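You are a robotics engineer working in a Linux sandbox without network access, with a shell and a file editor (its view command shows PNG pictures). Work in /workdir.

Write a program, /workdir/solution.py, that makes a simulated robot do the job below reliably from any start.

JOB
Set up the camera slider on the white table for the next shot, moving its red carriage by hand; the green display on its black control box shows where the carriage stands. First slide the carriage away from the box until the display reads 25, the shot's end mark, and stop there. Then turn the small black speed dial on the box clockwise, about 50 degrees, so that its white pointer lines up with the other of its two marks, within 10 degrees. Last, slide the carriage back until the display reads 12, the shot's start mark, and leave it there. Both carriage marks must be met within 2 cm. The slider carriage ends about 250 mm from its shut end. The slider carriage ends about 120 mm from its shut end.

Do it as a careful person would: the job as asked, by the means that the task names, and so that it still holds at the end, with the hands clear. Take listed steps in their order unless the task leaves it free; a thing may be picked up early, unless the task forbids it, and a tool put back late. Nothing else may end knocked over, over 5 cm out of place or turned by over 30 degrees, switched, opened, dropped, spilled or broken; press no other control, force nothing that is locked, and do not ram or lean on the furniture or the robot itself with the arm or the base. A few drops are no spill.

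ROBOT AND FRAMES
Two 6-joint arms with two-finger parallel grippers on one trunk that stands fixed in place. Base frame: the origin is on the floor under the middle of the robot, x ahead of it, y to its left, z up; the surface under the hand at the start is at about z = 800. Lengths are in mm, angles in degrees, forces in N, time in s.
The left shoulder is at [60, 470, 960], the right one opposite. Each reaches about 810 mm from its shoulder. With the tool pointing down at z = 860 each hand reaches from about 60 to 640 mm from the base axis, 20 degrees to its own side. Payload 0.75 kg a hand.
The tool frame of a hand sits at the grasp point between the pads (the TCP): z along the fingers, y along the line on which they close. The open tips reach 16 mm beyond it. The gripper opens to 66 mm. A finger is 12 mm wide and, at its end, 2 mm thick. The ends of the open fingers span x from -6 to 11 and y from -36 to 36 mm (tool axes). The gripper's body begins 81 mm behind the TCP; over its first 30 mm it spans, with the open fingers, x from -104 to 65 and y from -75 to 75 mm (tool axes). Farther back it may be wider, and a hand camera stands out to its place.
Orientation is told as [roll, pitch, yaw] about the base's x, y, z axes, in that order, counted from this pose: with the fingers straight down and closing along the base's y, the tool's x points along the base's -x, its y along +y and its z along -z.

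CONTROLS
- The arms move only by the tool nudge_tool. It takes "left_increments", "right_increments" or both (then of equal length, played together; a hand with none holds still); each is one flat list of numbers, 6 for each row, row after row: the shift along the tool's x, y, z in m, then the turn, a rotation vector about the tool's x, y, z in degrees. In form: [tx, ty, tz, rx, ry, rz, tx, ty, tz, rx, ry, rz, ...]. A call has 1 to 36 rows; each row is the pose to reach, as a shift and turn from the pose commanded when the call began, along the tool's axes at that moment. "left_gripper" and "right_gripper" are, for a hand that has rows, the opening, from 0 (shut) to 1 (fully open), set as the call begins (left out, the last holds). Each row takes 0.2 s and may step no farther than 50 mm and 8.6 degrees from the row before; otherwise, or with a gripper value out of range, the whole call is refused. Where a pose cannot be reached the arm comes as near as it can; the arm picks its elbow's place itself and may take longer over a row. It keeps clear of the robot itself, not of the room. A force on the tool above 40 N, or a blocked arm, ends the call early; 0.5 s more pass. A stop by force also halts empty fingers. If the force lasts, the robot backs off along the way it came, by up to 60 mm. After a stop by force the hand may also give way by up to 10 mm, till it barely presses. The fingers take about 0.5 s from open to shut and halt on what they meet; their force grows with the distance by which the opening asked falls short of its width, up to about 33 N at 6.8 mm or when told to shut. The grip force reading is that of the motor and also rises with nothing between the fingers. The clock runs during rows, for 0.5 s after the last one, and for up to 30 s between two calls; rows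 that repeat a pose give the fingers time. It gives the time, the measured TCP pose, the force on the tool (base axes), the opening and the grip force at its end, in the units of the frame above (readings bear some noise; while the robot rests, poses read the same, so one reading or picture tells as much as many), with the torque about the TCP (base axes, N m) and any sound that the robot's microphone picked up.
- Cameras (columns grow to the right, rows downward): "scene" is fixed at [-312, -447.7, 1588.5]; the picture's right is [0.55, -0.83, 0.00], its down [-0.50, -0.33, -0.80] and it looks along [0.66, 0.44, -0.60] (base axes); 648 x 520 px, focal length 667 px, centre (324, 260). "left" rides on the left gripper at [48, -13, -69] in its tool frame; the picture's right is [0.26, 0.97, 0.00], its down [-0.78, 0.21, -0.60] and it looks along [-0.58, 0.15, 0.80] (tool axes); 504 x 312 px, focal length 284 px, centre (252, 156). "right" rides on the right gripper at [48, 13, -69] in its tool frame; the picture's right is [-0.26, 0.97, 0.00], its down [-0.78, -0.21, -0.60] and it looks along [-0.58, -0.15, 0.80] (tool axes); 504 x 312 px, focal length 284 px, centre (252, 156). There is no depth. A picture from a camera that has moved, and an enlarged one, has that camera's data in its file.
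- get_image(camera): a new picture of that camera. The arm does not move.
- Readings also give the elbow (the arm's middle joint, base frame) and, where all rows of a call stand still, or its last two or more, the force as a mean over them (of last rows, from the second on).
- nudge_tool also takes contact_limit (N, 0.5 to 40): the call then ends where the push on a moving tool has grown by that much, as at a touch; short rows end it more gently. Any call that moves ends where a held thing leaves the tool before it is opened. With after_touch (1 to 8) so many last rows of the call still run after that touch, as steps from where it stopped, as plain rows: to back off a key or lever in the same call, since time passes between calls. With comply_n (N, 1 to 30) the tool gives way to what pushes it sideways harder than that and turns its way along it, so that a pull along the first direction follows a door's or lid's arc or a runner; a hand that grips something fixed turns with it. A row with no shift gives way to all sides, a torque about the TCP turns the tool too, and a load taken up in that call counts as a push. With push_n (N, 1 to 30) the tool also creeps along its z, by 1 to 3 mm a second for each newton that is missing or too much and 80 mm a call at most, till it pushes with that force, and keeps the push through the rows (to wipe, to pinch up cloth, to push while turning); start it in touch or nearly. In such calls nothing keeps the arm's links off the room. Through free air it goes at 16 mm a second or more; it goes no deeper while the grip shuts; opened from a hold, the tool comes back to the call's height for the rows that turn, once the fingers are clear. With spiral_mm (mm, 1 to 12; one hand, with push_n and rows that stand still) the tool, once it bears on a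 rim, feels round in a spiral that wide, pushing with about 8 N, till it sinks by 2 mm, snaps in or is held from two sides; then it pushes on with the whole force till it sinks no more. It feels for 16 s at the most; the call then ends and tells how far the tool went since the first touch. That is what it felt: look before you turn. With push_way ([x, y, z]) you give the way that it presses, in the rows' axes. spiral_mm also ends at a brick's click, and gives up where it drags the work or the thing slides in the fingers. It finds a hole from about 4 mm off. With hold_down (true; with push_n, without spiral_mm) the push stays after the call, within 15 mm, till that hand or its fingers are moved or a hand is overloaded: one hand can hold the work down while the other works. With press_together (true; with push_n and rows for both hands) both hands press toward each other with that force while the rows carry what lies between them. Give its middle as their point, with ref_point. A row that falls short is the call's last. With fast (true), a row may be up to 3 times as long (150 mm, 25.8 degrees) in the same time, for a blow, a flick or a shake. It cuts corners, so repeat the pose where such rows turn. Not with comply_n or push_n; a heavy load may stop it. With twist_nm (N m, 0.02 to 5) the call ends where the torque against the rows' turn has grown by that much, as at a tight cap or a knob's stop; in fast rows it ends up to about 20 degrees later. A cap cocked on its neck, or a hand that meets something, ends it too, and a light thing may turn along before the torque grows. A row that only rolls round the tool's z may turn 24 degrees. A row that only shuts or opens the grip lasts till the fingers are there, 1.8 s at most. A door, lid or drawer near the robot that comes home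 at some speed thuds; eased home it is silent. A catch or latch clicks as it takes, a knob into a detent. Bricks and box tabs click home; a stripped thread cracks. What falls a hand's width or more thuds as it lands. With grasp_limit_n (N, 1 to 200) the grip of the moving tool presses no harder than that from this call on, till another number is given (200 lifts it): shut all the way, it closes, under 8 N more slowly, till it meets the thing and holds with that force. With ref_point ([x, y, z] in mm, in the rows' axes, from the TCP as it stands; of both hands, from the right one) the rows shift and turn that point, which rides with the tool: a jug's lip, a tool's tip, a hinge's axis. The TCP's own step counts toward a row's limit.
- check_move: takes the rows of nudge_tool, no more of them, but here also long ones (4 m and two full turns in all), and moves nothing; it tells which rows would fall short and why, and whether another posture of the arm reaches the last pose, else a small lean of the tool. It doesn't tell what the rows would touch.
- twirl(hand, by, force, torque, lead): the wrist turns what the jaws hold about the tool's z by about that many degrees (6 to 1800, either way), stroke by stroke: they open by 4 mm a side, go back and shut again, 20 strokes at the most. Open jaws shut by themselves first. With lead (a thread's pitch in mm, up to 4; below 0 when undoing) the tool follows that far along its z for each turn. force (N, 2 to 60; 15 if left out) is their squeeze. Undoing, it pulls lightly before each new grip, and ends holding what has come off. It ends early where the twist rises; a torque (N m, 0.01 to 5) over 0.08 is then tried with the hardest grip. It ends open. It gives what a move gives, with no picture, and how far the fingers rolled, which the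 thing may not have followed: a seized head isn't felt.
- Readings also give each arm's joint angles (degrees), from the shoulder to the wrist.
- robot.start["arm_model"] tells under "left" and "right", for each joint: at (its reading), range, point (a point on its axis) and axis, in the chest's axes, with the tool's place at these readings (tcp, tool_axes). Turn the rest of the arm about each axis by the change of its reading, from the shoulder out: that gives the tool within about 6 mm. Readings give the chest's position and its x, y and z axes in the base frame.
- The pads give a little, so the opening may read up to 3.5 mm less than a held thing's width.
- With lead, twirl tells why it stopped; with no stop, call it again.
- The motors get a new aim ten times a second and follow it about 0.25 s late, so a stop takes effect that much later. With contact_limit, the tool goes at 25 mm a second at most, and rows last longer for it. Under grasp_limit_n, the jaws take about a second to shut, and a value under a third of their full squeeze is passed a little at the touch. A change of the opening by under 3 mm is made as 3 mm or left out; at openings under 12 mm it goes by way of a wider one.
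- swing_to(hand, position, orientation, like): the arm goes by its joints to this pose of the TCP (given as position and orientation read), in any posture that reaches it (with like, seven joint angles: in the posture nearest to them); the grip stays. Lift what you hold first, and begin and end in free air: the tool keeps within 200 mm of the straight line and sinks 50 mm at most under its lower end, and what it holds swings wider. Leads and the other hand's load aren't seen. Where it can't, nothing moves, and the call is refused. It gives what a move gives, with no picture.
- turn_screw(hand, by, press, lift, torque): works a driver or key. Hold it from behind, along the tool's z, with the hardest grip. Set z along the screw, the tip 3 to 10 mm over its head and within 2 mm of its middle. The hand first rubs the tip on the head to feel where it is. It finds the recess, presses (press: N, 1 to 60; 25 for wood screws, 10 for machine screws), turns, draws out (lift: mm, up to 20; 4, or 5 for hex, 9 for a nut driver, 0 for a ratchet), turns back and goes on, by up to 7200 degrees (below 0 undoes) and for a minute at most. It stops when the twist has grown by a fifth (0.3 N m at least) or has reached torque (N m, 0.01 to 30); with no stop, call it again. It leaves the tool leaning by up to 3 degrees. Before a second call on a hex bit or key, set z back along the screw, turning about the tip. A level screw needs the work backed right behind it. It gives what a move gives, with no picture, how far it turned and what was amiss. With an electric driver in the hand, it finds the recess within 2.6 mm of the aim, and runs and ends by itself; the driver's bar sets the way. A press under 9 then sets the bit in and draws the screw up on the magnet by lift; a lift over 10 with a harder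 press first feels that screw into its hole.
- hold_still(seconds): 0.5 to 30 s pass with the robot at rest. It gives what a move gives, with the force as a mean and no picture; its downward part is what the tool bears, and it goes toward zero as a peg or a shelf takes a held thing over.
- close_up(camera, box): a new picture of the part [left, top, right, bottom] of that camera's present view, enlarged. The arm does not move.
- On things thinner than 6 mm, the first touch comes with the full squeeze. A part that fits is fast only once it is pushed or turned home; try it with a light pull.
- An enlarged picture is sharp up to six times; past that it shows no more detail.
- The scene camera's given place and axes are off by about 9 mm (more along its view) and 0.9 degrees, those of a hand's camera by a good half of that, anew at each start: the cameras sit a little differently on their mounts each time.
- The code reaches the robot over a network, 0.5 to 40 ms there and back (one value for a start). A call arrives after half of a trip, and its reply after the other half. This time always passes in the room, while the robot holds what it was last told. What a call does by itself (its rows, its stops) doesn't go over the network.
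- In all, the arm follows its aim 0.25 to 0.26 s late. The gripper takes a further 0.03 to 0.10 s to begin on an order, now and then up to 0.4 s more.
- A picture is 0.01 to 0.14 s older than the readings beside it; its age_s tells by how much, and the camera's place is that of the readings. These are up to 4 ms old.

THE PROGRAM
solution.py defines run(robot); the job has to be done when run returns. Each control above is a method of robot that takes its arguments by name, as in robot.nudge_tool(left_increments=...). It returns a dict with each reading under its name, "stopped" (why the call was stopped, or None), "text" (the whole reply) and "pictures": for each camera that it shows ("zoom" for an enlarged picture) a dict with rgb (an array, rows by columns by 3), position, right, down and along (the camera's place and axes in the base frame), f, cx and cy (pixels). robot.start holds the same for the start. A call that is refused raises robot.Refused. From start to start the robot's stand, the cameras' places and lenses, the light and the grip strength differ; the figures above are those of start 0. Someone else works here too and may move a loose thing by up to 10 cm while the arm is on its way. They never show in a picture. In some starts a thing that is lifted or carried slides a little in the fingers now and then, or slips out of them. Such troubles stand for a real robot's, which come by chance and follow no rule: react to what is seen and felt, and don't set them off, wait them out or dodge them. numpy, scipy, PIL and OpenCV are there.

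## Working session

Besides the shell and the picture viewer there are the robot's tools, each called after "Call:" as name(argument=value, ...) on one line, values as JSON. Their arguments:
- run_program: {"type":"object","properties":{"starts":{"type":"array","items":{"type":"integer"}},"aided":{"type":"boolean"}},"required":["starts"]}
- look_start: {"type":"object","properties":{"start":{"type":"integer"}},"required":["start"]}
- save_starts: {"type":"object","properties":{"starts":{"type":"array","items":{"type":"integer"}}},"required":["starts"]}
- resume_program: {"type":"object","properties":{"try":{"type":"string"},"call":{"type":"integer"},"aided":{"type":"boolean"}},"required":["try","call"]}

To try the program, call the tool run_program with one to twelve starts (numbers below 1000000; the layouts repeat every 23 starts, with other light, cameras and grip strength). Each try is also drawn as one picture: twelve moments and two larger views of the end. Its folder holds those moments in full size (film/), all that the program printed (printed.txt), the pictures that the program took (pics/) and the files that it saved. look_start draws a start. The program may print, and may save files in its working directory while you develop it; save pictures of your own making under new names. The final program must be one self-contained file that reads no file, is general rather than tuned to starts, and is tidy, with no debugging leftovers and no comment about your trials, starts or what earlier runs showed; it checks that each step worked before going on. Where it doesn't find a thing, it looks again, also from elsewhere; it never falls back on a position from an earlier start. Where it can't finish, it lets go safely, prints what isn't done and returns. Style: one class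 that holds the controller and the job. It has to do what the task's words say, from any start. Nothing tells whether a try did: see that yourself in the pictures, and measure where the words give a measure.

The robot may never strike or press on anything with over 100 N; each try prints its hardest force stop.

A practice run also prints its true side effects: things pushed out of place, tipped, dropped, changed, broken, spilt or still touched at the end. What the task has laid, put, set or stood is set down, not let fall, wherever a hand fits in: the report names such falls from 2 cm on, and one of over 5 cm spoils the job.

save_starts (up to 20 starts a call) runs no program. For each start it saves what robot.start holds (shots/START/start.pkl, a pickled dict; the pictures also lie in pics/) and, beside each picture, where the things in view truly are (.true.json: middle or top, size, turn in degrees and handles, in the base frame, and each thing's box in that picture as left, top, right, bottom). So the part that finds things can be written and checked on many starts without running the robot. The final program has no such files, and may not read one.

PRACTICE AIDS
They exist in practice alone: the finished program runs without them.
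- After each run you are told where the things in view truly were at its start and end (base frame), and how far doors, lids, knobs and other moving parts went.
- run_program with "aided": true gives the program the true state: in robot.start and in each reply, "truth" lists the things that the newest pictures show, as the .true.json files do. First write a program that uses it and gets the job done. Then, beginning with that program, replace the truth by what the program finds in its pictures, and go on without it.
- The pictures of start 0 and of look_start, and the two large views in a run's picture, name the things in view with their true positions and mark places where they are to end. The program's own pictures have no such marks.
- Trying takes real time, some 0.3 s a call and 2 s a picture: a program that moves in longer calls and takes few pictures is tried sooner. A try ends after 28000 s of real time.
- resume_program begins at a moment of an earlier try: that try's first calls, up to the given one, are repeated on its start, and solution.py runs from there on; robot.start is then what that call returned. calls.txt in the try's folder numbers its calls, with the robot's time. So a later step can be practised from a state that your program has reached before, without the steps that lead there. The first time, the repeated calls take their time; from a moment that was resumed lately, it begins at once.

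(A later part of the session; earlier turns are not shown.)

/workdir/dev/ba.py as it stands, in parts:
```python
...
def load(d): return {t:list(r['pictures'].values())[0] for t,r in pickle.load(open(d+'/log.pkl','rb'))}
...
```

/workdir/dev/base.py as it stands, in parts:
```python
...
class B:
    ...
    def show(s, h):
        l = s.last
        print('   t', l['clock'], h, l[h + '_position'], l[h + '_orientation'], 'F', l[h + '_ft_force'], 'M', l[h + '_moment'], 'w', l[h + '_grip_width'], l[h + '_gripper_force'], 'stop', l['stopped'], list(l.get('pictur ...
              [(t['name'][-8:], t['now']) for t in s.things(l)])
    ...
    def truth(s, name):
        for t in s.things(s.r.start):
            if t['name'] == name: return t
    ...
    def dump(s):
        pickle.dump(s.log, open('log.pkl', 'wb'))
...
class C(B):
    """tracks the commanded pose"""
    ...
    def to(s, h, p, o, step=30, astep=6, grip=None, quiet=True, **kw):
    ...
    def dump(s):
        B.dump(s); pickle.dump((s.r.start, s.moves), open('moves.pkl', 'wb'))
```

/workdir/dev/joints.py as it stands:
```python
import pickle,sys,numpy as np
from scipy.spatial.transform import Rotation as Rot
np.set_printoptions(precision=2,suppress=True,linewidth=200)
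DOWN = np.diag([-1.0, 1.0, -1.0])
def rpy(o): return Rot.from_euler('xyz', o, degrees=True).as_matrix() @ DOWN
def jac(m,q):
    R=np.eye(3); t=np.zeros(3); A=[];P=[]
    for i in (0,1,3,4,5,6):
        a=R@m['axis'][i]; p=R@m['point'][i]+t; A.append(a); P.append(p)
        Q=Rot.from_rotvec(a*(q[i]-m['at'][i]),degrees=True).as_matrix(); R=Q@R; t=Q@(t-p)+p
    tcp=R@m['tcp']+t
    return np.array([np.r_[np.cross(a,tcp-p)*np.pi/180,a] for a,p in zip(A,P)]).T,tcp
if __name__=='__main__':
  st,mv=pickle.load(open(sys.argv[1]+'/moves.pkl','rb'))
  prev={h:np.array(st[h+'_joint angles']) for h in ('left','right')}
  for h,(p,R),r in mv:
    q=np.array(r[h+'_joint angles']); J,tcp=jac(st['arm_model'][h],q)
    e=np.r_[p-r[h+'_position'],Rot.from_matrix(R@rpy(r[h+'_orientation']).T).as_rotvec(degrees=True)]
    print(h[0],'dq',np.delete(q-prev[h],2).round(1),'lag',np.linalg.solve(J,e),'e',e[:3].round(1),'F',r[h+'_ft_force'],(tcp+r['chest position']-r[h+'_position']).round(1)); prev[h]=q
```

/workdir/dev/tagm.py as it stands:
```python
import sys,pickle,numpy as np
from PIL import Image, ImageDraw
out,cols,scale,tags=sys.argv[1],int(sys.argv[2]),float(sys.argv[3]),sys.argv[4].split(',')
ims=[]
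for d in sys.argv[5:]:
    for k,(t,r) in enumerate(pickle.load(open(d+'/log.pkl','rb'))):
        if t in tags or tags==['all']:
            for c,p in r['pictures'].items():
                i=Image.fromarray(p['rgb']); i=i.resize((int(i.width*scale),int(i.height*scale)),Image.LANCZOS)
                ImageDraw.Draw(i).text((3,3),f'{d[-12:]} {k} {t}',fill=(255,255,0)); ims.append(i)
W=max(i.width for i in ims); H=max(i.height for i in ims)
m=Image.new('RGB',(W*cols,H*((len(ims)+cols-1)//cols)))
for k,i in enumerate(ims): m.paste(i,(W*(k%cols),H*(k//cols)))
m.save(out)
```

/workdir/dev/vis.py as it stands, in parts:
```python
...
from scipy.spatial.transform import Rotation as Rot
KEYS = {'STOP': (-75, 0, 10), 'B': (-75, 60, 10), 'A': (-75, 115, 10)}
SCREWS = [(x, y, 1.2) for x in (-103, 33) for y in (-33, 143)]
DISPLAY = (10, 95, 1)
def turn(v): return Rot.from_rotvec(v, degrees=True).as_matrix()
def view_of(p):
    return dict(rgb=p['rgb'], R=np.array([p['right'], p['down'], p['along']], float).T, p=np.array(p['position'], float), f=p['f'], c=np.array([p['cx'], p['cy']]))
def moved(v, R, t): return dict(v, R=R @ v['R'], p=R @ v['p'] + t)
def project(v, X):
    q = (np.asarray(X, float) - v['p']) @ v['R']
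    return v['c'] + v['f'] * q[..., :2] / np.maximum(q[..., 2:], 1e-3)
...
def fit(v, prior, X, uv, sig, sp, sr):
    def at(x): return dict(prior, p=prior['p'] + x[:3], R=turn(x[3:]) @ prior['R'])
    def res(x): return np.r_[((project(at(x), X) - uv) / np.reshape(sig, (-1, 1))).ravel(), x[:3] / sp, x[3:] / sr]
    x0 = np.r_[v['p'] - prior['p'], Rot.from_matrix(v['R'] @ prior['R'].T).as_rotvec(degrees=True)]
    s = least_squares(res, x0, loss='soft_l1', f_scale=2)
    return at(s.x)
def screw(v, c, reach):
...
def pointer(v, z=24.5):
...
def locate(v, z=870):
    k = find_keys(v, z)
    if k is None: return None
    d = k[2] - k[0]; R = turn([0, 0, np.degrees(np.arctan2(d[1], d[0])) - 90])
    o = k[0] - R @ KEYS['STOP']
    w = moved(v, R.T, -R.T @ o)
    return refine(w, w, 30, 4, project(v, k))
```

```bash
cd /workdir; python3 - <<'EOF'
s=open('dev/vis.py').read()
s=s.replace("""    s = least_squares(res, x0, loss='soft_l1', f_scale=2)
    return at(s.x)""","""    x = x0
    for _ in range(12):
        r = res(x); J = np.array([(res(x + d) - r) / .01 for d in np.eye(6) * .01]).T
        w = (1 + (r / 2) ** 2) ** -.25
        x = x - np.linalg.lstsq(J * w[:, None], r * w, rcond=None)[0]
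    return at(x)""")
open('dev/vis.py','w').write(s)
EOF
python3 dev/t1.py runs/006_start*
```

```text
1 l keys rot [-0.9  1.9 -3.6] tcp [-4.5 -2.2  6.1] ['STOP', 'B', 'A', 0, 1, 3] max 0.57 (array([5.1, 2.4]), 24.3) 0.07s
2 l keys rot [-0.9  1.9 -3.3] tcp [-7.  -2.7  8. ] ['STOP', 'B', 'A', 0, 1, 3] max 0.45 (array([4.5, 2.5]), 24.9) 0.06s
3 l keys rot [-0.7  1.8 -3.6] tcp [-7.2 -2.4  3. ] ['STOP', 'B', 'A', 0, 1, 3] max 0.38 (array([4.8, 2.5]), 25.6) 0.06s
4 l keys rot [-1.6  1.2 -3.5] tcp [-9.1 -0.4  5.5] ['STOP', 'B', 'A', 0, 1, 2, 3] max 0.46 (array([5.6, 2.4]), 24.6) 0.09s
5 l keys rot [-1.   1.6 -4.1] tcp [-7.2 -0.4  5.8] ['STOP', 'B', 'A', 0, 1, 3] max 0.48 (array([5. , 2.6]), 22.6) 0.06s
6 l keys rot [-1.2  1.6 -4.2] tcp [-7.5  1.3  5.9] ['STOP', 'B', 'A', 0, 1, 2, 3] max 0.51 (array([5.3, 2.4]), 24.3) 0.09s
7 l keys rot [-1.1  1.9 -3.6] tcp [-6.2 -4.   6.1] ['STOP', 'B', 'A', 0, 1, 2, 3] max 1.44 (array([4.8, 2.1]), 24.5) 0.06s
8 l keys rot [-2.3  0.3 -4.1] tcp [-9.7 -0.6  7.6] ['STOP', 'B', 'A', 0, 1, 2, 3] max 0.97 (array([5. , 1.9]), 22.8) 0.07s
9 l keys rot [-3.   0.8 -3.7] tcp [-6.6 -0.4  9.1] ['STOP', 'B', 'A', 0, 1, 2, 3] max 0.65 (array([5.3, 2. ]), 24.5) 0.08s
10 l prior rot [-1.8  1.  -3.2] tcp [-6.4  1.8  5.2] ['B', 'A', 1, 2, 3] max 0.28 (array([5.6, 2.5]), 22.7) 0.02s
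11 l keys rot [-2.3  0.4 -3. ] tcp [-2.5  2.4  4.2] ['STOP', 'B', 'A', 0, 1, 2, 3] max 0.68 None 0.06s
12 l prior rot [-1.7  1.5 -3.9] tcp [-7.2 -0.7  5.5] ['A', 1, 2, 3] max 0.22 (array([5.5, 2.7]), 24.4) 0.02s
13 l prior rot [-1.9  1.6 -4. ] tcp [-2.8 -5.4  5.6] ['B', 'A', 1, 3] max 0.41 None 0.02s
14 l keys rot [-0.6  1.3 -4. ] tcp [-3.7 -8.9  5.3] ['STOP', 'A', 1, 3] max 1.07 None 0.06s
15 l prior rot [-1.3  1.5 -3.7] tcp [-2.9 -7.   5.9] ['STOP', 'A', 1, 3] max 0.43 (array([5. , 2.3]), 18.1) 0.05s
16 l prior rot [-1.5  1.6 -3. ] tcp [-6.5 -3.3  5.2] ['A', 2, 3] max 0.21 (array([4.2, 2. ]), 25.8) 0.02s
17 l prior rot [-1.4  1.9 -3.3] tcp [-5.7 -3.5  3.8] ['A', 2, 3] max 0.24 (array([5.6, 2.3]), 24.7) 0.02s
18 l prior rot [-0.4  2.1 -2.3] tcp [-5.1 -2.6  5.9] [2, 3] max 0.04 (array([6.3, 0.6]), 26.0) 0.04s
20 r keys rot [-0.2 -2.1  2.6] tcp [-0.2  7.6  0.5] ['STOP', 'B', 'A', 0, 2] max 0.45 (array([5.1, 2.1]), 25.4) 0.06s
21 r prior rot [-0.1 -2.1  2.9] tcp [-1.6  8.2  1.2] [0, 2] max 0.05 (array([5. , 1.9]), 24.8) 0.02s
22 r keys rot [-0.2 -2.   2.8] tcp [-4.5  5.   0.6] ['STOP', 'B', 'A', 0, 2, 3] max 0.42 (array([4.9, 1.9]), 24.8) 0.06s
23 r keys rot [-0.4 -1.9  2.7] tcp [-4.7  1.6  1.1] ['STOP', 'B', 'A', 1, 2, 3] max 0.29 (array([5.3, 2. ]), 25.8) 0.06s
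24 r prior rot [ 1.3 -2.   3.4] tcp [-2.5  6.8  1.1] ['STOP', 2] max 0.07 None 0.05s
25 r prior rot [ 1.1 -2.2  2.9] tcp [-2.   6.4  0.4] ['STOP', 2] max 0.03 None 0.04s
26 r prior rot [ 0.8 -2.3  3.7] tcp [-4.2  6.3  1.9] [2] max 0.04 (array([5. , 2.2]), 25.5) 0.02s
1 l keys rot [-0.7  1.9 -3.1] tcp [2.7 9.4 7.9] ['STOP', 'B', 'A', 1, 2, 3] max 0.39 (array([5.1, 2.4]), 23.3) 0.06s
2 l keys rot [-0.9  2.  -2.8] tcp [2.6 9.8 8.4] ['STOP', 'B', 'A', 1, 2, 3] max 0.54 (array([5.1, 2.4]), 25.2) 0.06s
3 l keys rot [-0.9  2.  -3.1] tcp [ 2.7 10.   8.2] ['STOP', 'B', 'A', 1, 2, 3] max 0.42 (array([5.4, 2.4]), 24.5) 0.07s
4 l keys rot [-1.   1.9 -3.1] tcp [3.2 8.3 7.5] ['STOP', 'B', 'A', 0, 1, 2, 3] max 0.48 (array([5.3, 2.5]), 26.6) 0.09s
5 l keys rot [-0.8  1.7 -3.2] tcp [ 1.8 10.6  7.7] ['STOP', 'B', 'A', 1, 2, 3] max 0.43 (array([5.4, 2.5]), 24.3) 0.06s
6 l keys rot [-0.4  1.8 -3.3] tcp [ 2.  10.9  8.3] ['STOP', 'B', 'A', 0, 1, 2, 3] max 0.41 (array([5.4, 2.4]), 23.7) 0.09s
7 l keys rot [-0.7  1.9 -3.1] tcp [2.6 9.3 7.9] ['STOP', 'B', 'A', 1, 2, 3] max 0.43 (array([5.2, 2.5]), 26.0) 0.07s
8 l keys rot [-1.8  1.6 -3.3] tcp [3.7 9.2 8.8] ['STOP', 'B', 'A', 0, 1, 2, 3] max 0.39 (array([5.4, 2.5]), 25.2) 0.07s
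9 l keys rot [-2.2  1.6 -3.1] tcp [4.3 8.4 9. ] ['STOP', 'B', 0, 1, 2, 3] max 0.46 (array([5.3, 2.4]), 25.2) 0.07s
10 l keys rot [-1.2  1.4 -2.8] tcp [3.  2.9 6.4] ['STOP', 'B', 'A', 2, 3] max 0.44 (array([5.1, 2.2]), 24.4) 0.06s
11 l keys rot [-1.9  1.9 -2.7] tcp [ 2.7 -2.2  6.7] ['STOP', 'B', 'A', 0, 1, 2, 3] max 0.63 (array([5.7, 2.5]), 29.4) 0.07s
12 l prior rot [-1.9  1.9 -2.7] tcp [ 2.7 -2.2  6.7] [] max 0.00 None 0.01s
13 l keys rot [-0.4  2.1 -3.2] tcp [-5.8  5.7  8.5] ['STOP', 'B', 'A', 1, 3] max 0.39 (array([5.2, 2. ]), 24.3) 0.06s
14 l prior rot [ 0.   2.2 -2.9] tcp [-5.7  4.9  7.9] ['STOP', 'A', 0, 1, 3] max 0.50 (array([5.1, 1.8]), 24.7) 0.06s
15 l prior rot [ 0.   2.1 -2.8] tcp [-5.4  4.9  8.1] ['STOP', 'A', 0, 1, 3] max 0.69 (array([5.2, 1.7]), 25.3) 0.05s
16 l prior rot [ 0.6  1.  -2.4] tcp [-1.8  7.2 10.2] [2] max 0.03 (array([4.9, 2.3]), 25.1) 0.02s
17 l prior rot [ 0.3  0.9 -2.6] tcp [-1.7  6.2 10.1] [2] max 0.04 (array([5.5, 1.5]), 25.5) 0.02s
18 l prior rot [ 0.   2.1 -2.8] tcp [-5.4  4.9  8.1] [] max 0.00 (array([-4.6,  1.7]), -155.2) 0.03s
20 right None
21 right None
22 r keys rot [ 2.4  1.3 -2.3] tcp [3.9 6.2 1.5] ['STOP', 'B', 'A', 0, 1, 2, 3] max 0.39 (array([5.1, 2.1]), 26.5) 0.07s
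23 r keys rot [ 2.4  1.2 -2. ] tcp [0.2 8.9 1.5] ['STOP', 'B', 'A', 0, 1, 2, 3] max 0.45 (array([5.3, 1.9]), 25.3) 0.07s
24 r prior rot [ 0.9  0.4 -2.9] tcp [3.5 2.7 2.2] ['STOP', 2] max 0.14 None 0.05s
25 r prior rot [ 2.4  1.2 -2. ] tcp [0.2 8.9 1.5] [] max 0.00 None 0.01s
26 r prior rot [ 2.4  1.2 -2. ] tcp [0.2 8.9 1.5] [] max 0.00 None 0.01s
1 l keys rot [-1.5  3.4 -0.6] tcp [ 6.   8.6 -5.8] ['STOP', 'B', 'A', 1, 2, 3] max 0.35 None 0.09s
2 l keys rot [-1.7  3.4 -0. ] tcp [ 5.  9. -5.] ['STOP', 'B', 'A', 0, 1, 2, 3] max 0.46 (array([5.4, 2.4]), 24.2) 0.08s
3 l keys rot [-1.8  3.5 -0.5] tcp [ 5.2  9.3 -7. ] ['STOP', 'B', 'A', 1, 2, 3] max 0.44 (array([5.5, 2.4]), 23.4) 0.08s
4 l keys rot [-2.   3.3 -0.2] tcp [ 4.9  5.7 -6.9] ['STOP', 'B', 'A', 0, 1, 2, 3] max 0.54 None 0.06s
5 l keys rot [-1.8  3.3 -0.8] tcp [ 5.1 10.3 -5.9] ['STOP', 'B', 'A', 1, 2, 3] max 0.56 None 0.08s
6 l keys rot [-1.3  3.3 -1.2] tcp [ 5.5 12.4 -5.9] ['STOP', 'B', 0, 1, 2, 3] max 0.50 (array([5.3, 2.3]), 24.4) 0.09s
7 l keys rot [-1.2  3.7 -0.4] tcp [ 6.3  6.6 -6.2] ['STOP', 'B', 'A', 1, 2, 3] max 0.36 (array([4.8, 2.4]), 23.5) 0.09s
8 l keys rot [-2.5  2.8 -1. ] tcp [ 3.6  8.6 -5.1] ['STOP', 'B', 'A', 0, 1, 2, 3] max 0.45 (array([5.4, 2.6]), 24.4) 0.06s
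9 l keys rot [-2.7  2.9 -0.5] tcp [ 4.   7.5 -3.2] ['STOP', 'B', 0, 1, 2, 3] max 0.42 (array([5.4, 2.5]), 25.4) 0.06s
10 l keys rot [-0.4  2.6  0.2] tcp [ 2.  -5.4 -2. ] ['STOP', 'B', 'A', 2] max 0.20 None 0.06s
11 l keys rot [-2.7  2.8  0.6] tcp [-1.4 -9.3 -5.6] ['STOP', 'B', 'A', 0, 1, 2, 3] max 0.73 None 0.06s
12 l prior rot [-2.7  2.8  0.6] tcp [-1.4 -9.3 -5.6] [] max 0.00 None 0.01s
13 l keys rot [-1.6  2.9 -0.9] tcp [-7.6 11.9 -5.5] ['STOP', 'B', 'A', 1, 3] max 0.27 (array([4.8, 1.8]), 24.5) 0.06s
14 l keys rot [-1.2  3.2 -0.2] tcp [-7.2 11.1 -5.1] ['STOP', 'B', 'A', 0, 1, 3] max 0.43 (array([4.8, 1.4]), 24.6) 0.06s
15 l keys rot [-1.3  3.  -0. ] tcp [-7.3 11.1 -4.9] ['STOP', 'A', 0, 1, 3] max 0.86 (array([4.5, 1.2]), 24.6) 0.06s
16 l prior rot [-1.3  3.  -0. ] tcp [-7.3 11.1 -4.9] [] max 0.00 (array([-5.8,  2.7]), -155.7) 0.01s
17 l prior rot [-1.9  2.2 -1.3] tcp [-3.6  8.3 -5.2] [3] max 0.09 (array([-0.6, -0.2]), -157.0) 0.02s
18 l prior rot [-1.3  3.  -0. ] tcp [-7.3 11.1 -4.9] [] max 0.00 (array([-8.9, 10.3]), -155.7) 0.03s
20 r keys rot [-0.8 -0.4 -1. ] tcp [ 4.7 -0.1 -0.5] ['STOP', 'B', 0, 2] max 0.47 (array([5. , 2.2]), 25.4) 0.06s
21 r prior rot [-0.7 -0.2 -0.8] tcp [3.1 0.4 0. ] [0, 2] max 0.04 (array([4.6, 2.1]), 25.2) 0.02s
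22 r keys rot [ 0.2 -0.5 -1. ] tcp [ 1.5  0.2 -2.1] ['STOP', 'B', 'A', 0, 2, 3] max 0.64 (array([4.9, 1.9]), 26.6) 0.07s
23 r keys rot [ 0.5 -0.2 -1.2] tcp [ 0.6  0.7 -2.3] ['STOP', 'B', 'A', 0, 1, 2, 3] max 0.49 (array([5.3, 1.7]), 25.8) 0.06s
24 r prior rot [-0.  -0.8 -1. ] tcp [ 1.4 -0.6 -1.5] ['STOP', 2] max 0.06 None 0.05s
25 r prior rot [ 0.2 -0.4 -1.6] tcp [ 1.2 -0.8 -1.8] [2] max 0.07 None 0.02s
26 r prior rot [ 0.3 -0.5 -1.5] tcp [ 1.5 -0.4 -1.5] [2] max 0.07 (array([5.2, 2. ]), 24.9) 0.02s
```

```bash
cd /workdir; cat > dev/t2.py <<'EOF'
import sys,pickle; sys.path.insert(0,'dev')
from vis import *
from joints import rpy
np.set_printoptions(precision=3,suppress=True,linewidth=200)
tiles=[]
for s in (0,1,2):
    st,mv=pickle.load(open(f'runs/006_start{s}/moves.pkl','rb'))
    for t,r in pickle.load(open(f'runs/006_start{s}/log.pkl','rb')):
        if t!='cal': continue
        (h,p),=r['pictures'].items()
        v=view_of(st['pictures'][h]); R=rpy(st[h+'_orientation']); v=moved(v,R.T,-R.T@st[h+'_position']); print(h,v['p'],v['R'].T.ravel())
        im=cv2.resize(p['rgb'][20:200,90:420],None,fx=3,fy=3,interpolation=cv2.INTER_CUBIC)
        im=(255*(im/255.)**.6).astype(np.uint8)
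        for x in (-6,6):
            for y in (-35,-33,33,35):
                u=(project(v,[x,y,16])-[90,20])*3; cv2.circle(im,tuple(u.astype(int)),2,(255,0,0),-1)
        tiles.append(im)
cv2.imwrite('a.png',np.vstack([np.hstack(tiles[i:i+2]) for i in (0,2,4)])[...,::-1])
EOF
python3 dev/t2.py
```

```text
left [ 48.687 -12.184 -69.478] [ 0.257  0.966  0.    -0.776  0.206 -0.597 -0.577  0.153  0.802]
right [ 48.491  11.932 -70.227] [-0.256  0.967  0.001 -0.776 -0.205 -0.597 -0.577 -0.154  0.802]
left [ 47.34  -12.336 -69.309] [ 0.257  0.966 -0.    -0.775  0.206 -0.598 -0.577  0.154  0.802]
right [ 47.943  13.272 -70.068] [-0.256  0.967  0.    -0.776 -0.205 -0.597 -0.577 -0.153  0.802]
left [ 47.461 -12.115 -69.346] [ 0.257  0.966  0.001 -0.776  0.207 -0.596 -0.576  0.152  0.803]
right [ 48.02   13.196 -69.827] [-0.256  0.967  0.    -0.776 -0.205 -0.597 -0.577 -0.153  0.802]
```

View /workdir/a.png

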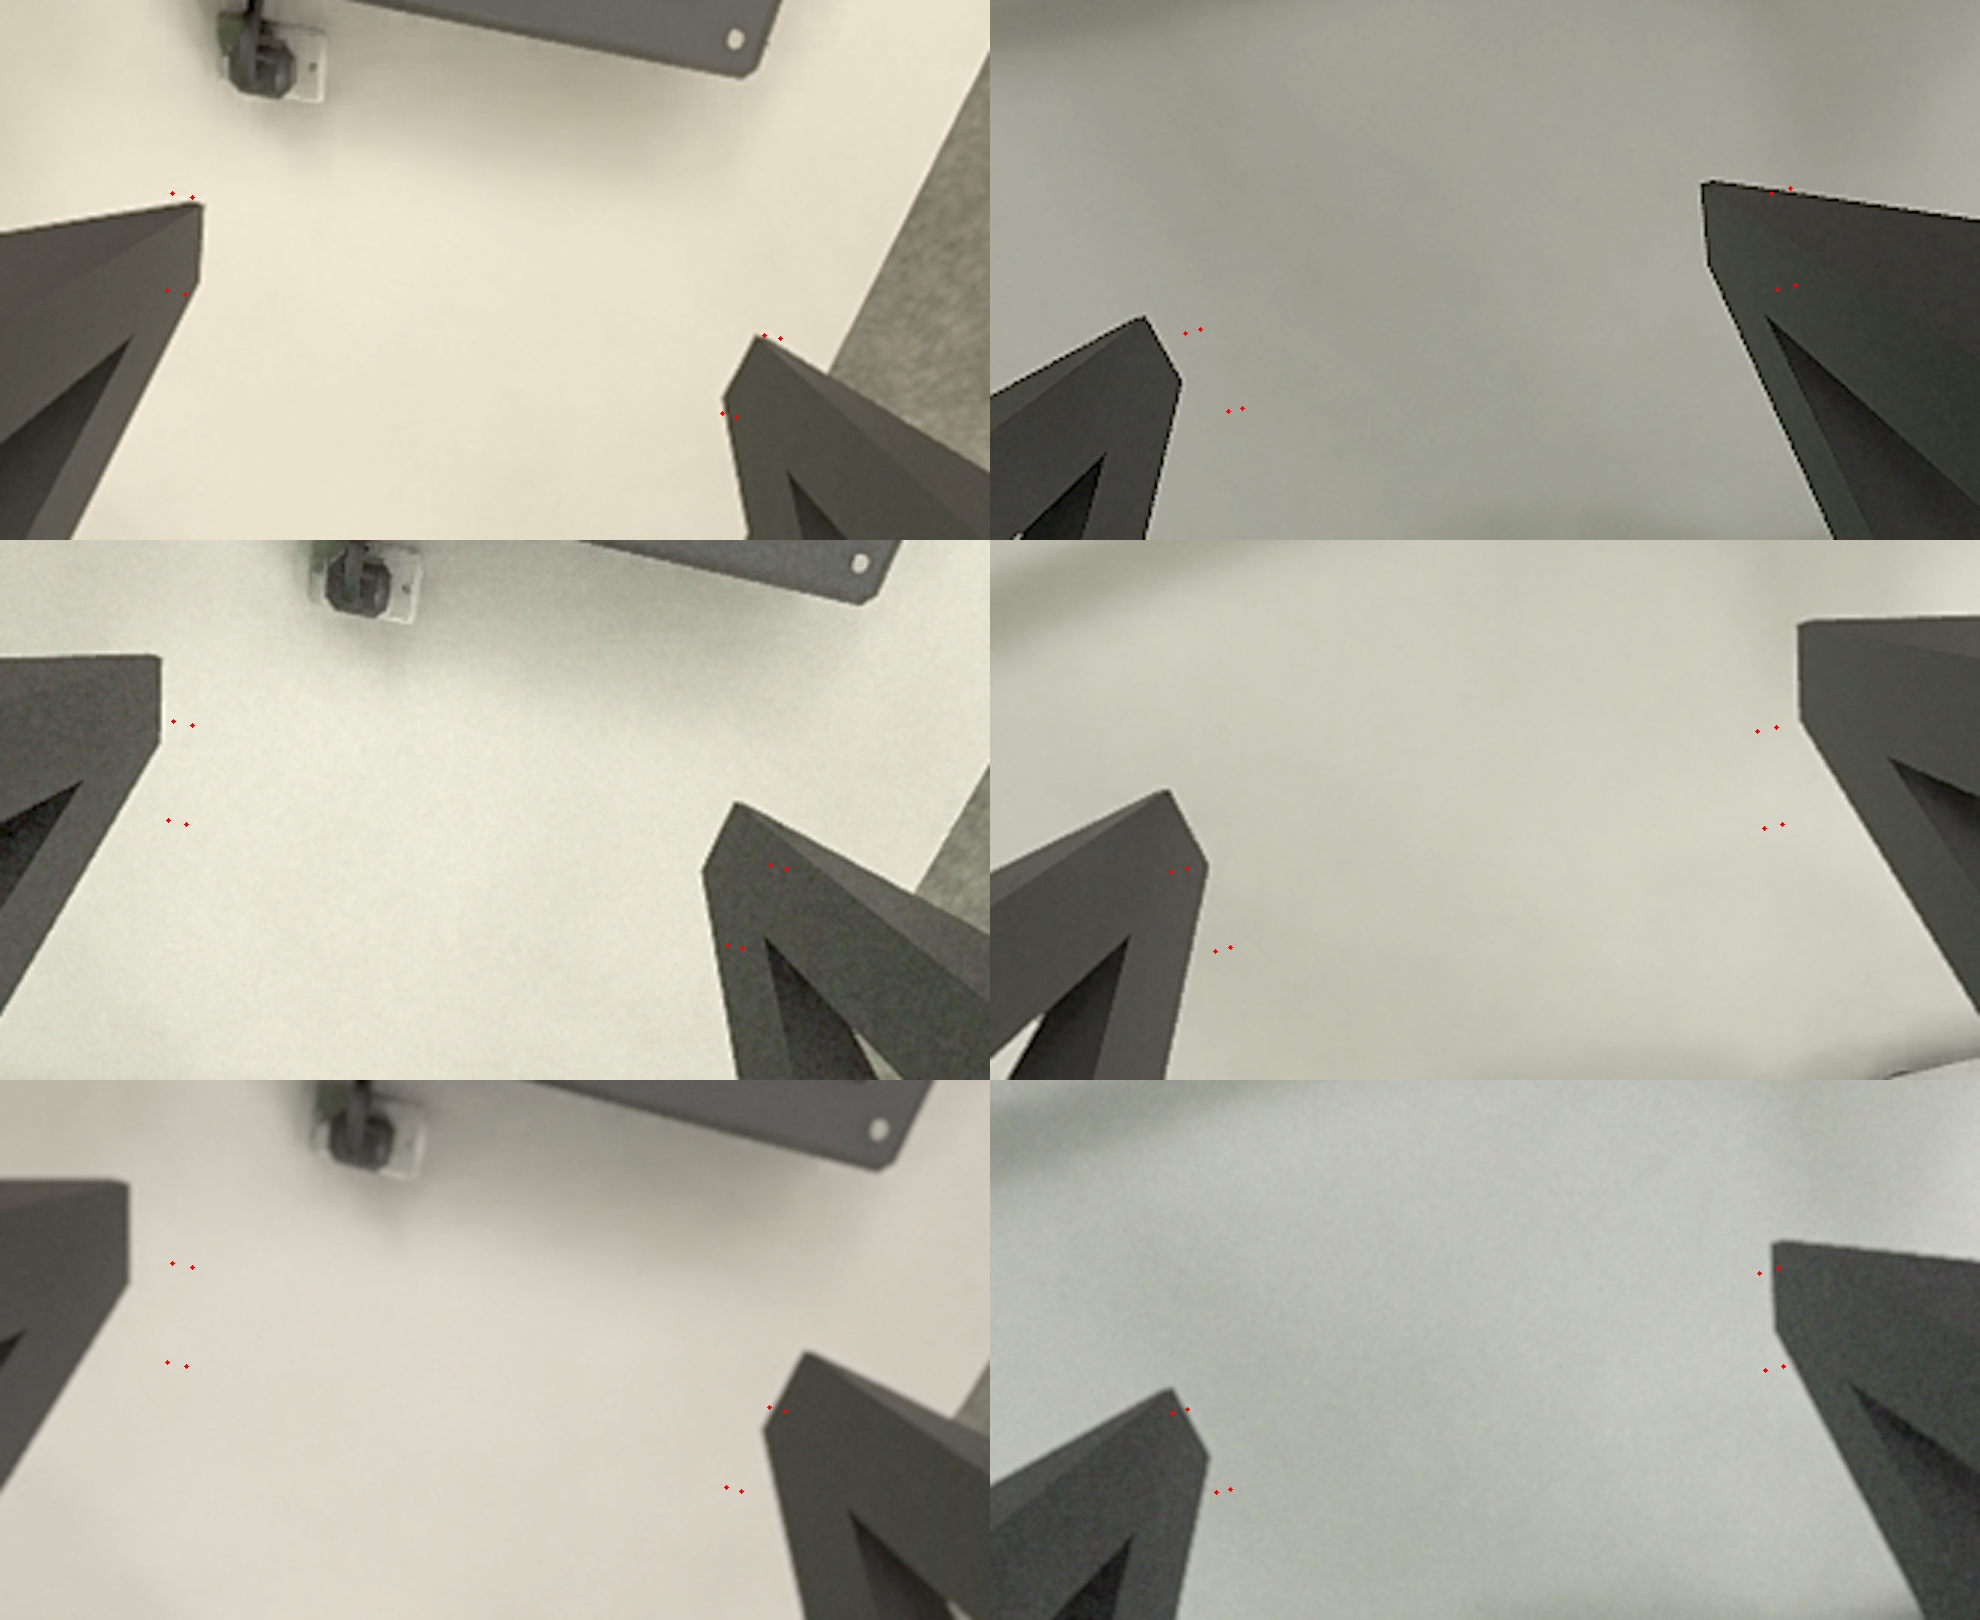

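```bash
cd /workdir; cat dev/base.py > solution.py; cat >> solution.py <<'EOF'
def run(robot):
    b = C(robot)
    d = np.array(b.truth('camera slider speed dial')['pivot'])
    def pic(h, tag):
        r = b.pic(h, tag); r['read'] = {k: v for k, v in b.last.items() if k != 'pictures'}
    b.to('right', [330, -400, 1120], [0, 0, 0])
    for h, cal, yaw, at, yaws in (('left', [60, 0, 170], -25, [-35, -10, 140], (100, 85, 70, 55, 40, 25, 10)), ('right', [50, -220, 170], 15, [-40, -70, 160], (40, 55, 70, 85, 100, 115, 130))):
        b.to(h, d + cal, [0, 0, yaw]); pic(h, 'cal')
        b.to(h, d + cal, [0, 0, yaw], grip=.6); b.last = robot.hold_still(seconds=.6); pic(h, 'cal6')
        b.to(h, d + at, [0, 0, yaws[0]], grip=1)
        for y in yaws:
            b.to(h, d + at, [0, 0, y], astep=4); pic(h, 'spin')
        if h == 'left': b.to('left', d + [0, 300, 220], [0, 0, 0])
    b.dump()
EOF
```

```text
(no output)
```

Call:
run_program(starts=[3,5,6,9,12], aided=true)

```text
start 3: the program ran to its end; ended at 38 s after 42 calls; force stops 0; side effects: none; picture: runs/007_start3/film.png
truly, at the start (base frame, mm): slider carriage middle [329.0, -160.0, 870.0], slid to 40.0 (shut 0.0, open 600.0); camera slider speed dial middle [355.0, -5.0, 871.0], turned to 0.0 degrees (shut 0.0, open 50.0); camera slider stop key middle [280.0, -5.0, 867.0], slid to -0.0 (shut 0.0, open 3.0); camera slider start end key middle [280.0, 110.0, 867.0], slid to -0.0 (shut 0.0, open 3.0)
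truly, at the end (base frame, mm): slider carriage middle [329.0, -160.0, 870.0], slid to 40.0 (shut 0.0, open 600.0); camera slider speed dial middle [355.0, -5.0, 871.0], turned to 0.0 degrees (shut 0.0, open 50.0); camera slider stop key middle [280.0, -5.0, 867.0], slid to -0.0 (shut 0.0, open 3.0); camera slider far end key middle [280.0, 55.0, 867.0], slid to -0.0 (shut 0.0, open 3.0); camera slider start end key middle [280.0, 110.0, 867.0], slid to -0.0 (shut 0.0, open 3.0)
truly, parts that move: slider carriage slides from 0 (shut) to 600 (open) mm: 40 at the start, 40 to 40 on the way, 40 at the end; camera slider speed dial turns from 0 (shut) to 50 (open) degrees: 0 at the start, 0 to 0 on the way, 0 at the end; camera slider stop key slides from 0 (shut) to 3 (open) mm: -0 at the start, -0 to -0 on the way, -0 at the end; camera slider start end key slides from 0 (shut) to 3 (open) mm: -0 at the start, -0 to -0 on the way, -0 at the end; camera slider far end key slides from 0 (shut) to 3 (open) mm: -0 at the start, -0 to -0 on the way, -0 at the end; remote camera head turns from -25 (shut) to 60 (open) degrees: -0 at the start, -0 to -0 on the way, -0 at the end

start 5: the program ran to its end; ended at 40 s after 42 calls; force stops 0; side effects: none; picture: runs/007_start5/film.png
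truly, at the start (base frame, mm): slider carriage middle [329.0, -110.0, 870.0], slid to 40.0 (shut 0.0, open 600.0); camera slider speed dial middle [355.0, 45.0, 871.0], turned to 0.0 degrees (shut 0.0, open 50.0); camera slider start end key middle [280.0, 160.0, 867.0], slid to -0.0 (shut 0.0, open 3.0)
truly, at the end (base frame, mm): slider carriage middle [329.0, -110.0, 870.0], slid to 40.0 (shut 0.0, open 600.0); camera slider speed dial middle [355.0, 45.0, 871.0], turned to 0.0 degrees (shut 0.0, open 50.0); camera slider stop key middle [280.0, 45.0, 867.0], slid to -0.0 (shut 0.0, open 3.0); camera slider far end key middle [280.0, 105.0, 867.0], slid to -0.0 (shut 0.0, open 3.0); camera slider start end key middle [280.0, 160.0, 867.0], slid to -0.0 (shut 0.0, open 3.0)
truly, parts that move: slider carriage slides from 0 (shut) to 600 (open) mm: 40 at the start, 40 to 40 on the way, 40 at the end; camera slider speed dial turns from 0 (shut) to 50 (open) degrees: 0 at the start, 0 to 0 on the way, 0 at the end; camera slider start end key slides from 0 (shut) to 3 (open) mm: -0 at the start, -0 to -0 on the way, -0 at the end; camera slider stop key slides from 0 (shut) to 3 (open) mm: -0 at the start, -0 to -0 on the way, -0 at the end; camera slider far end key slides from 0 (shut) to 3 (open) mm: -0 at the start, -0 to -0 on the way, -0 at the end; remote camera head turns from -25 (shut) to 60 (open) degrees: -0 at the start, -0 to -0 on the way, -0 at the end; remote camera yoke turns from -120 (shut) to 120 (open) degrees: 0 at the start, 0 to 0 on the way, 0 at the end

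start 6: the program ran to its end; ended at 38 s after 42 calls; force stops 0; side effects: none; picture: runs/007_start6/film.png
truly, at the start (base frame, mm): slider carriage middle [329.0, -160.0, 870.0], slid to 40.0 (shut 0.0, open 600.0); camera slider speed dial middle [355.0, -5.0, 871.0], turned to 0.0 degrees (shut 0.0, open 50.0)
truly, at the end (base frame, mm): slider carriage middle [329.0, -160.0, 870.0], slid to 40.0 (shut 0.0, open 600.0); camera slider speed dial middle [355.0, -5.0, 871.0], turned to 0.0 degrees (shut 0.0, open 50.0); camera slider stop key middle [280.0, -5.0, 867.0], slid to -0.0 (shut 0.0, open 3.0); camera slider far end key middle [280.0, 55.0, 867.0], slid to -0.0 (shut 0.0, open 3.0); camera slider start end key middle [280.0, 110.0, 867.0], slid to -0.0 (shut 0.0, open 3.0)
truly, parts that move: slider carriage slides from 0 (shut) to 600 (open) mm: 40 at the start, 40 to 40 on the way, 40 at the end; camera slider speed dial turns from 0 (shut) to 50 (open) degrees: 0 at the start, 0 to 0 on the way, 0 at the end; product turntable speed dial turns from 0 (shut) to 100 (open) degrees: 0 at the start, 0 to 0 on the way, 0 at the end; camera slider far end key slides from 0 (shut) to 3 (open) mm: -0 at the start, -0 to -0 on the way, -0 at the end; camera slider start end key slides from 0 (shut) to 3 (open) mm: -0 at the start, -0 to -0 on the way, -0 at the end; camera slider stop key slides from 0 (shut) to 3 (open) mm: -0 at the start, -0 to -0 on the way, -0 at the end; remote camera head turns from -25 (shut) to 60 (open) degrees: -0 at the start, -0 to -0 on the way, -0 at the end

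start 9: the program ran to its end; ended at 37 s after 42 calls; force stops 0; side effects: none; picture: runs/007_start9/film.png
truly, at the start (base frame, mm): slider carriage middle [329.0, -160.0, 870.0], slid to 40.0 (shut 0.0, open 600.0); camera slider speed dial middle [355.0, -5.0, 871.0], turned to 0.0 degrees (shut 0.0, open 50.0); product turntable speed dial middle [465.0, -685.0, 861.0], turned to 0.0 degrees (shut 0.0, open 100.0); camera slider start end key middle [280.0, 110.0, 867.0], slid to -0.0 (shut 0.0, open 3.0)
truly, at the end (base frame, mm): slider carriage middle [329.0, -160.0, 870.0], slid to 40.0 (shut 0.0, open 600.0); camera slider speed dial middle [355.0, -5.0, 871.0], turned to 0.0 degrees (shut 0.0, open 50.0); camera slider stop key middle [280.0, -5.0, 867.0], slid to -0.0 (shut 0.0, open 3.0); camera slider far end key middle [280.0, 55.0, 867.0], slid to -0.0 (shut 0.0, open 3.0); camera slider start end key middle [280.0, 110.0, 867.0], slid to -0.0 (shut 0.0, open 3.0)
truly, parts that move: slider carriage slides from 0 (shut) to 600 (open) mm: 40 at the start, 40 to 40 on the way, 40 at the end; camera slider speed dial turns from 0 (shut) to 50 (open) degrees: 0 at the start, 0 to 0 on the way, 0 at the end; product turntable speed dial turns from 0 (shut) to 100 (open) degrees: 0 at the start, 0 to 0 on the way, 0 at the end; camera slider start end key slides from 0 (shut) to 3 (open) mm: -0 at the start, -0 to -0 on the way, -0 at the end; camera slider far end key slides from 0 (shut) to 3 (open) mm: -0 at the start, -0 to -0 on the way, -0 at the end; camera slider stop key slides from 0 (shut) to 3 (open) mm: -0 at the start, -0 to -0 on the way, -0 at the end; remote camera head turns from -25 (shut) to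 60 (open) degrees: -0 at the start, -0 to -0 on the way, -0 at the end; remote camera yoke turns from -120 (shut) to 120 (open) degrees: 0 at the start, 0 to 0 on the way, 0 at the end

start 12: the program ran to its end; ended at 38 s after 42 calls; force stops 0; side effects: none; picture: runs/007_start12/film.png
truly, at the start (base frame, mm): slider carriage middle [329.0, -160.0, 870.0], slid to 40.0 (shut 0.0, open 600.0); camera slider speed dial middle [355.0, -5.0, 871.0], turned to 0.0 degrees (shut 0.0, open 50.0); camera slider stop key middle [280.0, -5.0, 867.0], slid to -0.0 (shut 0.0, open 3.0)
truly, at the end (base frame, mm): slider carriage middle [329.0, -160.0, 870.0], slid to 40.0 (shut 0.0, open 600.0); camera slider speed dial middle [355.0, -5.0, 871.0], turned to 0.0 degrees (shut 0.0, open 50.0); camera slider stop key middle [280.0, -5.0, 867.0], slid to -0.0 (shut 0.0, open 3.0); camera slider far end key middle [280.0, 55.0, 867.0], slid to -0.0 (shut 0.0, open 3.0); camera slider start end key middle [280.0, 110.0, 867.0], slid to -0.0 (shut 0.0, open 3.0)
truly, parts that move: slider carriage slides from 0 (shut) to 600 (open) mm: 40 at the start, 40 to 40 on the way, 40 at the end; camera slider speed dial turns from 0 (shut) to 50 (open) degrees: 0 at the start, 0 to 0 on the way, 0 at the end; camera slider stop key slides from 0 (shut) to 3 (open) mm: -0 at the start, -0 to -0 on the way, -0 at the end; product turntable speed dial turns from 0 (shut) to 100 (open) degrees: 0 at the start, 0 to 0 on the way, 0 at the end; camera slider far end key slides from 0 (shut) to 3 (open) mm: -0 at the start, -0 to -0 on the way, -0 at the end; camera slider start end key slides from 0 (shut) to 3 (open) mm: -0 at the start, -0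 to -0 on the way, -0 at the end; remote camera head turns from -25 (shut) to 60 (open) degrees: -0 at the start, -0 to -0 on the way, -0 at the end
```

```bash
cd /workdir; cat > dev/t3.py <<'EOF'
import sys,pickle,glob; sys.path.insert(0,'dev')
from vis import *
import vis
from joints import rpy
from scipy.ndimage import map_coordinates
np.set_printoptions(precision=2,suppress=True,linewidth=200)
O=[]
for d in sorted(glob.glob('runs/00[567]_start*')):
    for t,r in pickle.load(open(d+'/log.pkl','rb')):
        if t not in ('spin','L','R','box'): continue
        (h,p),=r['pictures'].items(); out=locate(view_of(p))
        if out and len(out[1])>=5:
            w,f=out; P=pointer(w)
            if P and 4<np.hypot(*P[0][:2])<8 and 15<P[1]<35: f['P']=((5.3,2.4,24.5),project(w,P[0]),.4)
            O.append((dict(w,rgb=None),f,t))
print(len(O))
names=['STOP','B','A',0,1,2,3,'P']
M={k:np.array(x,float) for k,x in list(KEYS.items())+list(enumerate(SCREWS))+[('P',(5.3,2.4,24.5))]}
from scipy.sparse import lil_matrix
def res(x):
    m=dict(M); m.update({k:x[3*i:3*i+3] for i,k in enumerate(['STOP','B','A','P'])}); r=[]
    for j,(w,f,t) in enumerate(O):
        c=x[14+6*j:20+6*j]; v=dict(w,p=w['p']+c[:3],R=turn(c[3:])@w['R'])
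        if t!='box': v['f']=w['f']*(1+x[12]/100)
        X=np.array([m[k] for k in f]); uv=project(v,X)
        if t!='box': q=(uv-v['c'])/v['f']; uv=uv+(uv-v['c'])*x[13]/100*(q**2).sum(1,keepdims=True)
        r.append((uv-np.array([a[1] for a in f.values()])).ravel()); r.append(c/np.r_[50,50,50,10,10,10])
    return np.concatenate(r)
x0=np.r_[np.concatenate([M[k] for k in ['STOP','B','A','P']]),0,0,np.zeros(6*len(O))]
n=len(res(x0)); S=lil_matrix((n,len(x0)),dtype=int); S[:,:14]=1; a=0
for j,(w,f,t) in enumerate(O): S[a:a+2*len(f)+6,14+6*j:20+6*j]=1; a+=2*len(f)+6
s=least_squares(res,x0,jac_sparsity=S,loss='soft_l1',f_scale=.2,x_scale='jac',max_nfev=60)
print(s.x[:12].reshape(4,3),s.x[12:14],np.median(abs(res(x0))),np.median(abs(s.fun)))
a=0; E={k:[] for k in names}
for j,(w,f,t) in enumerate(O):
    for i,k in enumerate(f): E[k].append(np.linalg.norm(s.fun[a+2*i:a+2*i+2]))
    a+=2*len(f)+6
for k in E: print(k,len(E[k]),np.percentile(E[k],[50,90,100]))
EOF
time python3 dev/t3.py
```

```text
68
[[-74.48   0.09   9.74]
 [-74.74  60.35   9.66]
 [-75.18 115.05   9.67]
 [  5.65   2.37  23.72]] [-0.07  0.25] 0.049235795131352234 0.029234304753292414
STOP 68 [0.1  0.22 0.61]
B 67 [0.07 0.13 0.37]
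A 65 [0.07 0.17 0.39]
0 53 [0.08 0.26 0.47]
1 59 [0.07 0.27 1.04]
2 58 [0.1  0.21 1.64]
3 61 [0.07 0.19 1.37]
P 63 [0.09 0.24 1.34]
real	0m6.928s
user	0m6.811s
sys	0m0.363s
```

```bash
cd /workdir; python3 - <<'EOF'
s=open('dev/vis.py').read()
s=s.replace("KEYS = {'STOP': (-75, 0, 10), 'B': (-75, 60, 10), 'A': (-75, 115, 10)}","KEYS = {'STOP': (-74.5, 0.1, 10), 'B': (-74.7, 60.3, 10), 'A': (-75.2, 115, 10)}").replace("(x, y, 1.2)","(x, y, 1.5)").replace("z=24.5","z=24")
open('dev/vis.py','w').write(s)
EOF
cat > dev/t4.py <<'EOF'
import sys,pickle,glob; sys.path.insert(0,'dev')
from vis import *
from joints import rpy
from scipy.ndimage import map_coordinates, gaussian_filter1d
np.set_printoptions(precision=2,suppress=True,linewidth=200)
def mount(h):
    s=1 if h=='right' else -1
    a=np.array([-.5768,-.1535*s,.802]); r=np.array([-.2565*s,.9665,0]); a/=np.linalg.norm(a); r-=a*(a@r); r/=np.linalg.norm(r)
    return np.array([r,np.cross(a,r),a]).T,np.array([48,12.8*s,-69.5])
def edges(g,w):
    """(point, direction, outward) of silhouette edges, in tool axes"""
    x0,hw,a,b,c,e,th=g; out=[]
    for s in (-1,1):
        hs=np.arange(2,20,1.)[:,None]
        out.append(np.array([x0+hw,s*(w/2+th),16])+hs*[a,s*b,-1])
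        out.append(np.array([x0,s*w/2,16])+np.linspace(.7,-.7,12)[:,None]*[hw,0,0])
        out.append(np.array([x0-hw,s*w/2,16])+hs*[-c,s*e,-1])
    return out
def contour(rgb):
    g=rgb.astype(float).mean(2); return g
if __name__=='__main__':
  D=[]
  for d in sorted(glob.glob('runs/007_start*')):
    L=pickle.load(open(d+'/log.pkl','rb'))
    for h in ('left','right'):
        V=[];Q=[];pics=[]
        for t,r in L:
            if h not in r['pictures']: continue
            p=r['pictures'][h]
            if t=='spin':
                out=locate(view_of(p))
                if out and len(out[1])>=4: V.append((out[0],out[1],view_of(p)))
            else: pics.append((p['rgb'],r['read'][h+'_grip_width']))
        Rm,pm=mount(h)
        # hand-eye: constant arm error (rot, trans), camera mount error (tool x,y shift; rot)
        def res(x):
            r=[]
            for w,f,rd in V:
                Rt=rd['R']@Rm.T; pt=rd['p']-Rt@pm
                Rt=turn(x[:3])@Rt; pt=pt+x[3:6]
                v=dict(rd,R=Rt@turn(x[8:11])@Rm,p=pt+Rt@(pm+[x[6],x[7],0]))
                r.append((project(v,np.array([a[0] for a in f.values()]))-np.array([a[1] for a in f.values()])).ravel())
            return np.r_[np.concatenate(r),x[8:11]*.5]
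        s=least_squares(res,np.r_[0,0,0,V[0][0]['p']-V[0][2]['p'],0,0,0,0,0],loss='soft_l1',f_scale=.5)
        print(d,h,len(V),s.x[6:],np.median(abs(s.fun)),[w for _,w in pics])
        D.append((h,s.x[6:],pics))
  pickle.dump(D,open('fing.pkl','wb'))
EOF
python3 dev/t4.py; python3 dev/tagm.py a.png 4 0.9 cal,cal6 runs/007_start*
```

```text
Traceback (most recent call last):
  File "/workdir/dev/t4.py", line 44, in <module>
    s=least_squares(res,np.r_[0,0,0,V[0][0]['p']-V[0][2]['p'],0,0,0,0,0],loss='soft_l1',f_scale=.5)
                                    ~^^^
IndexError: list index out of range
```

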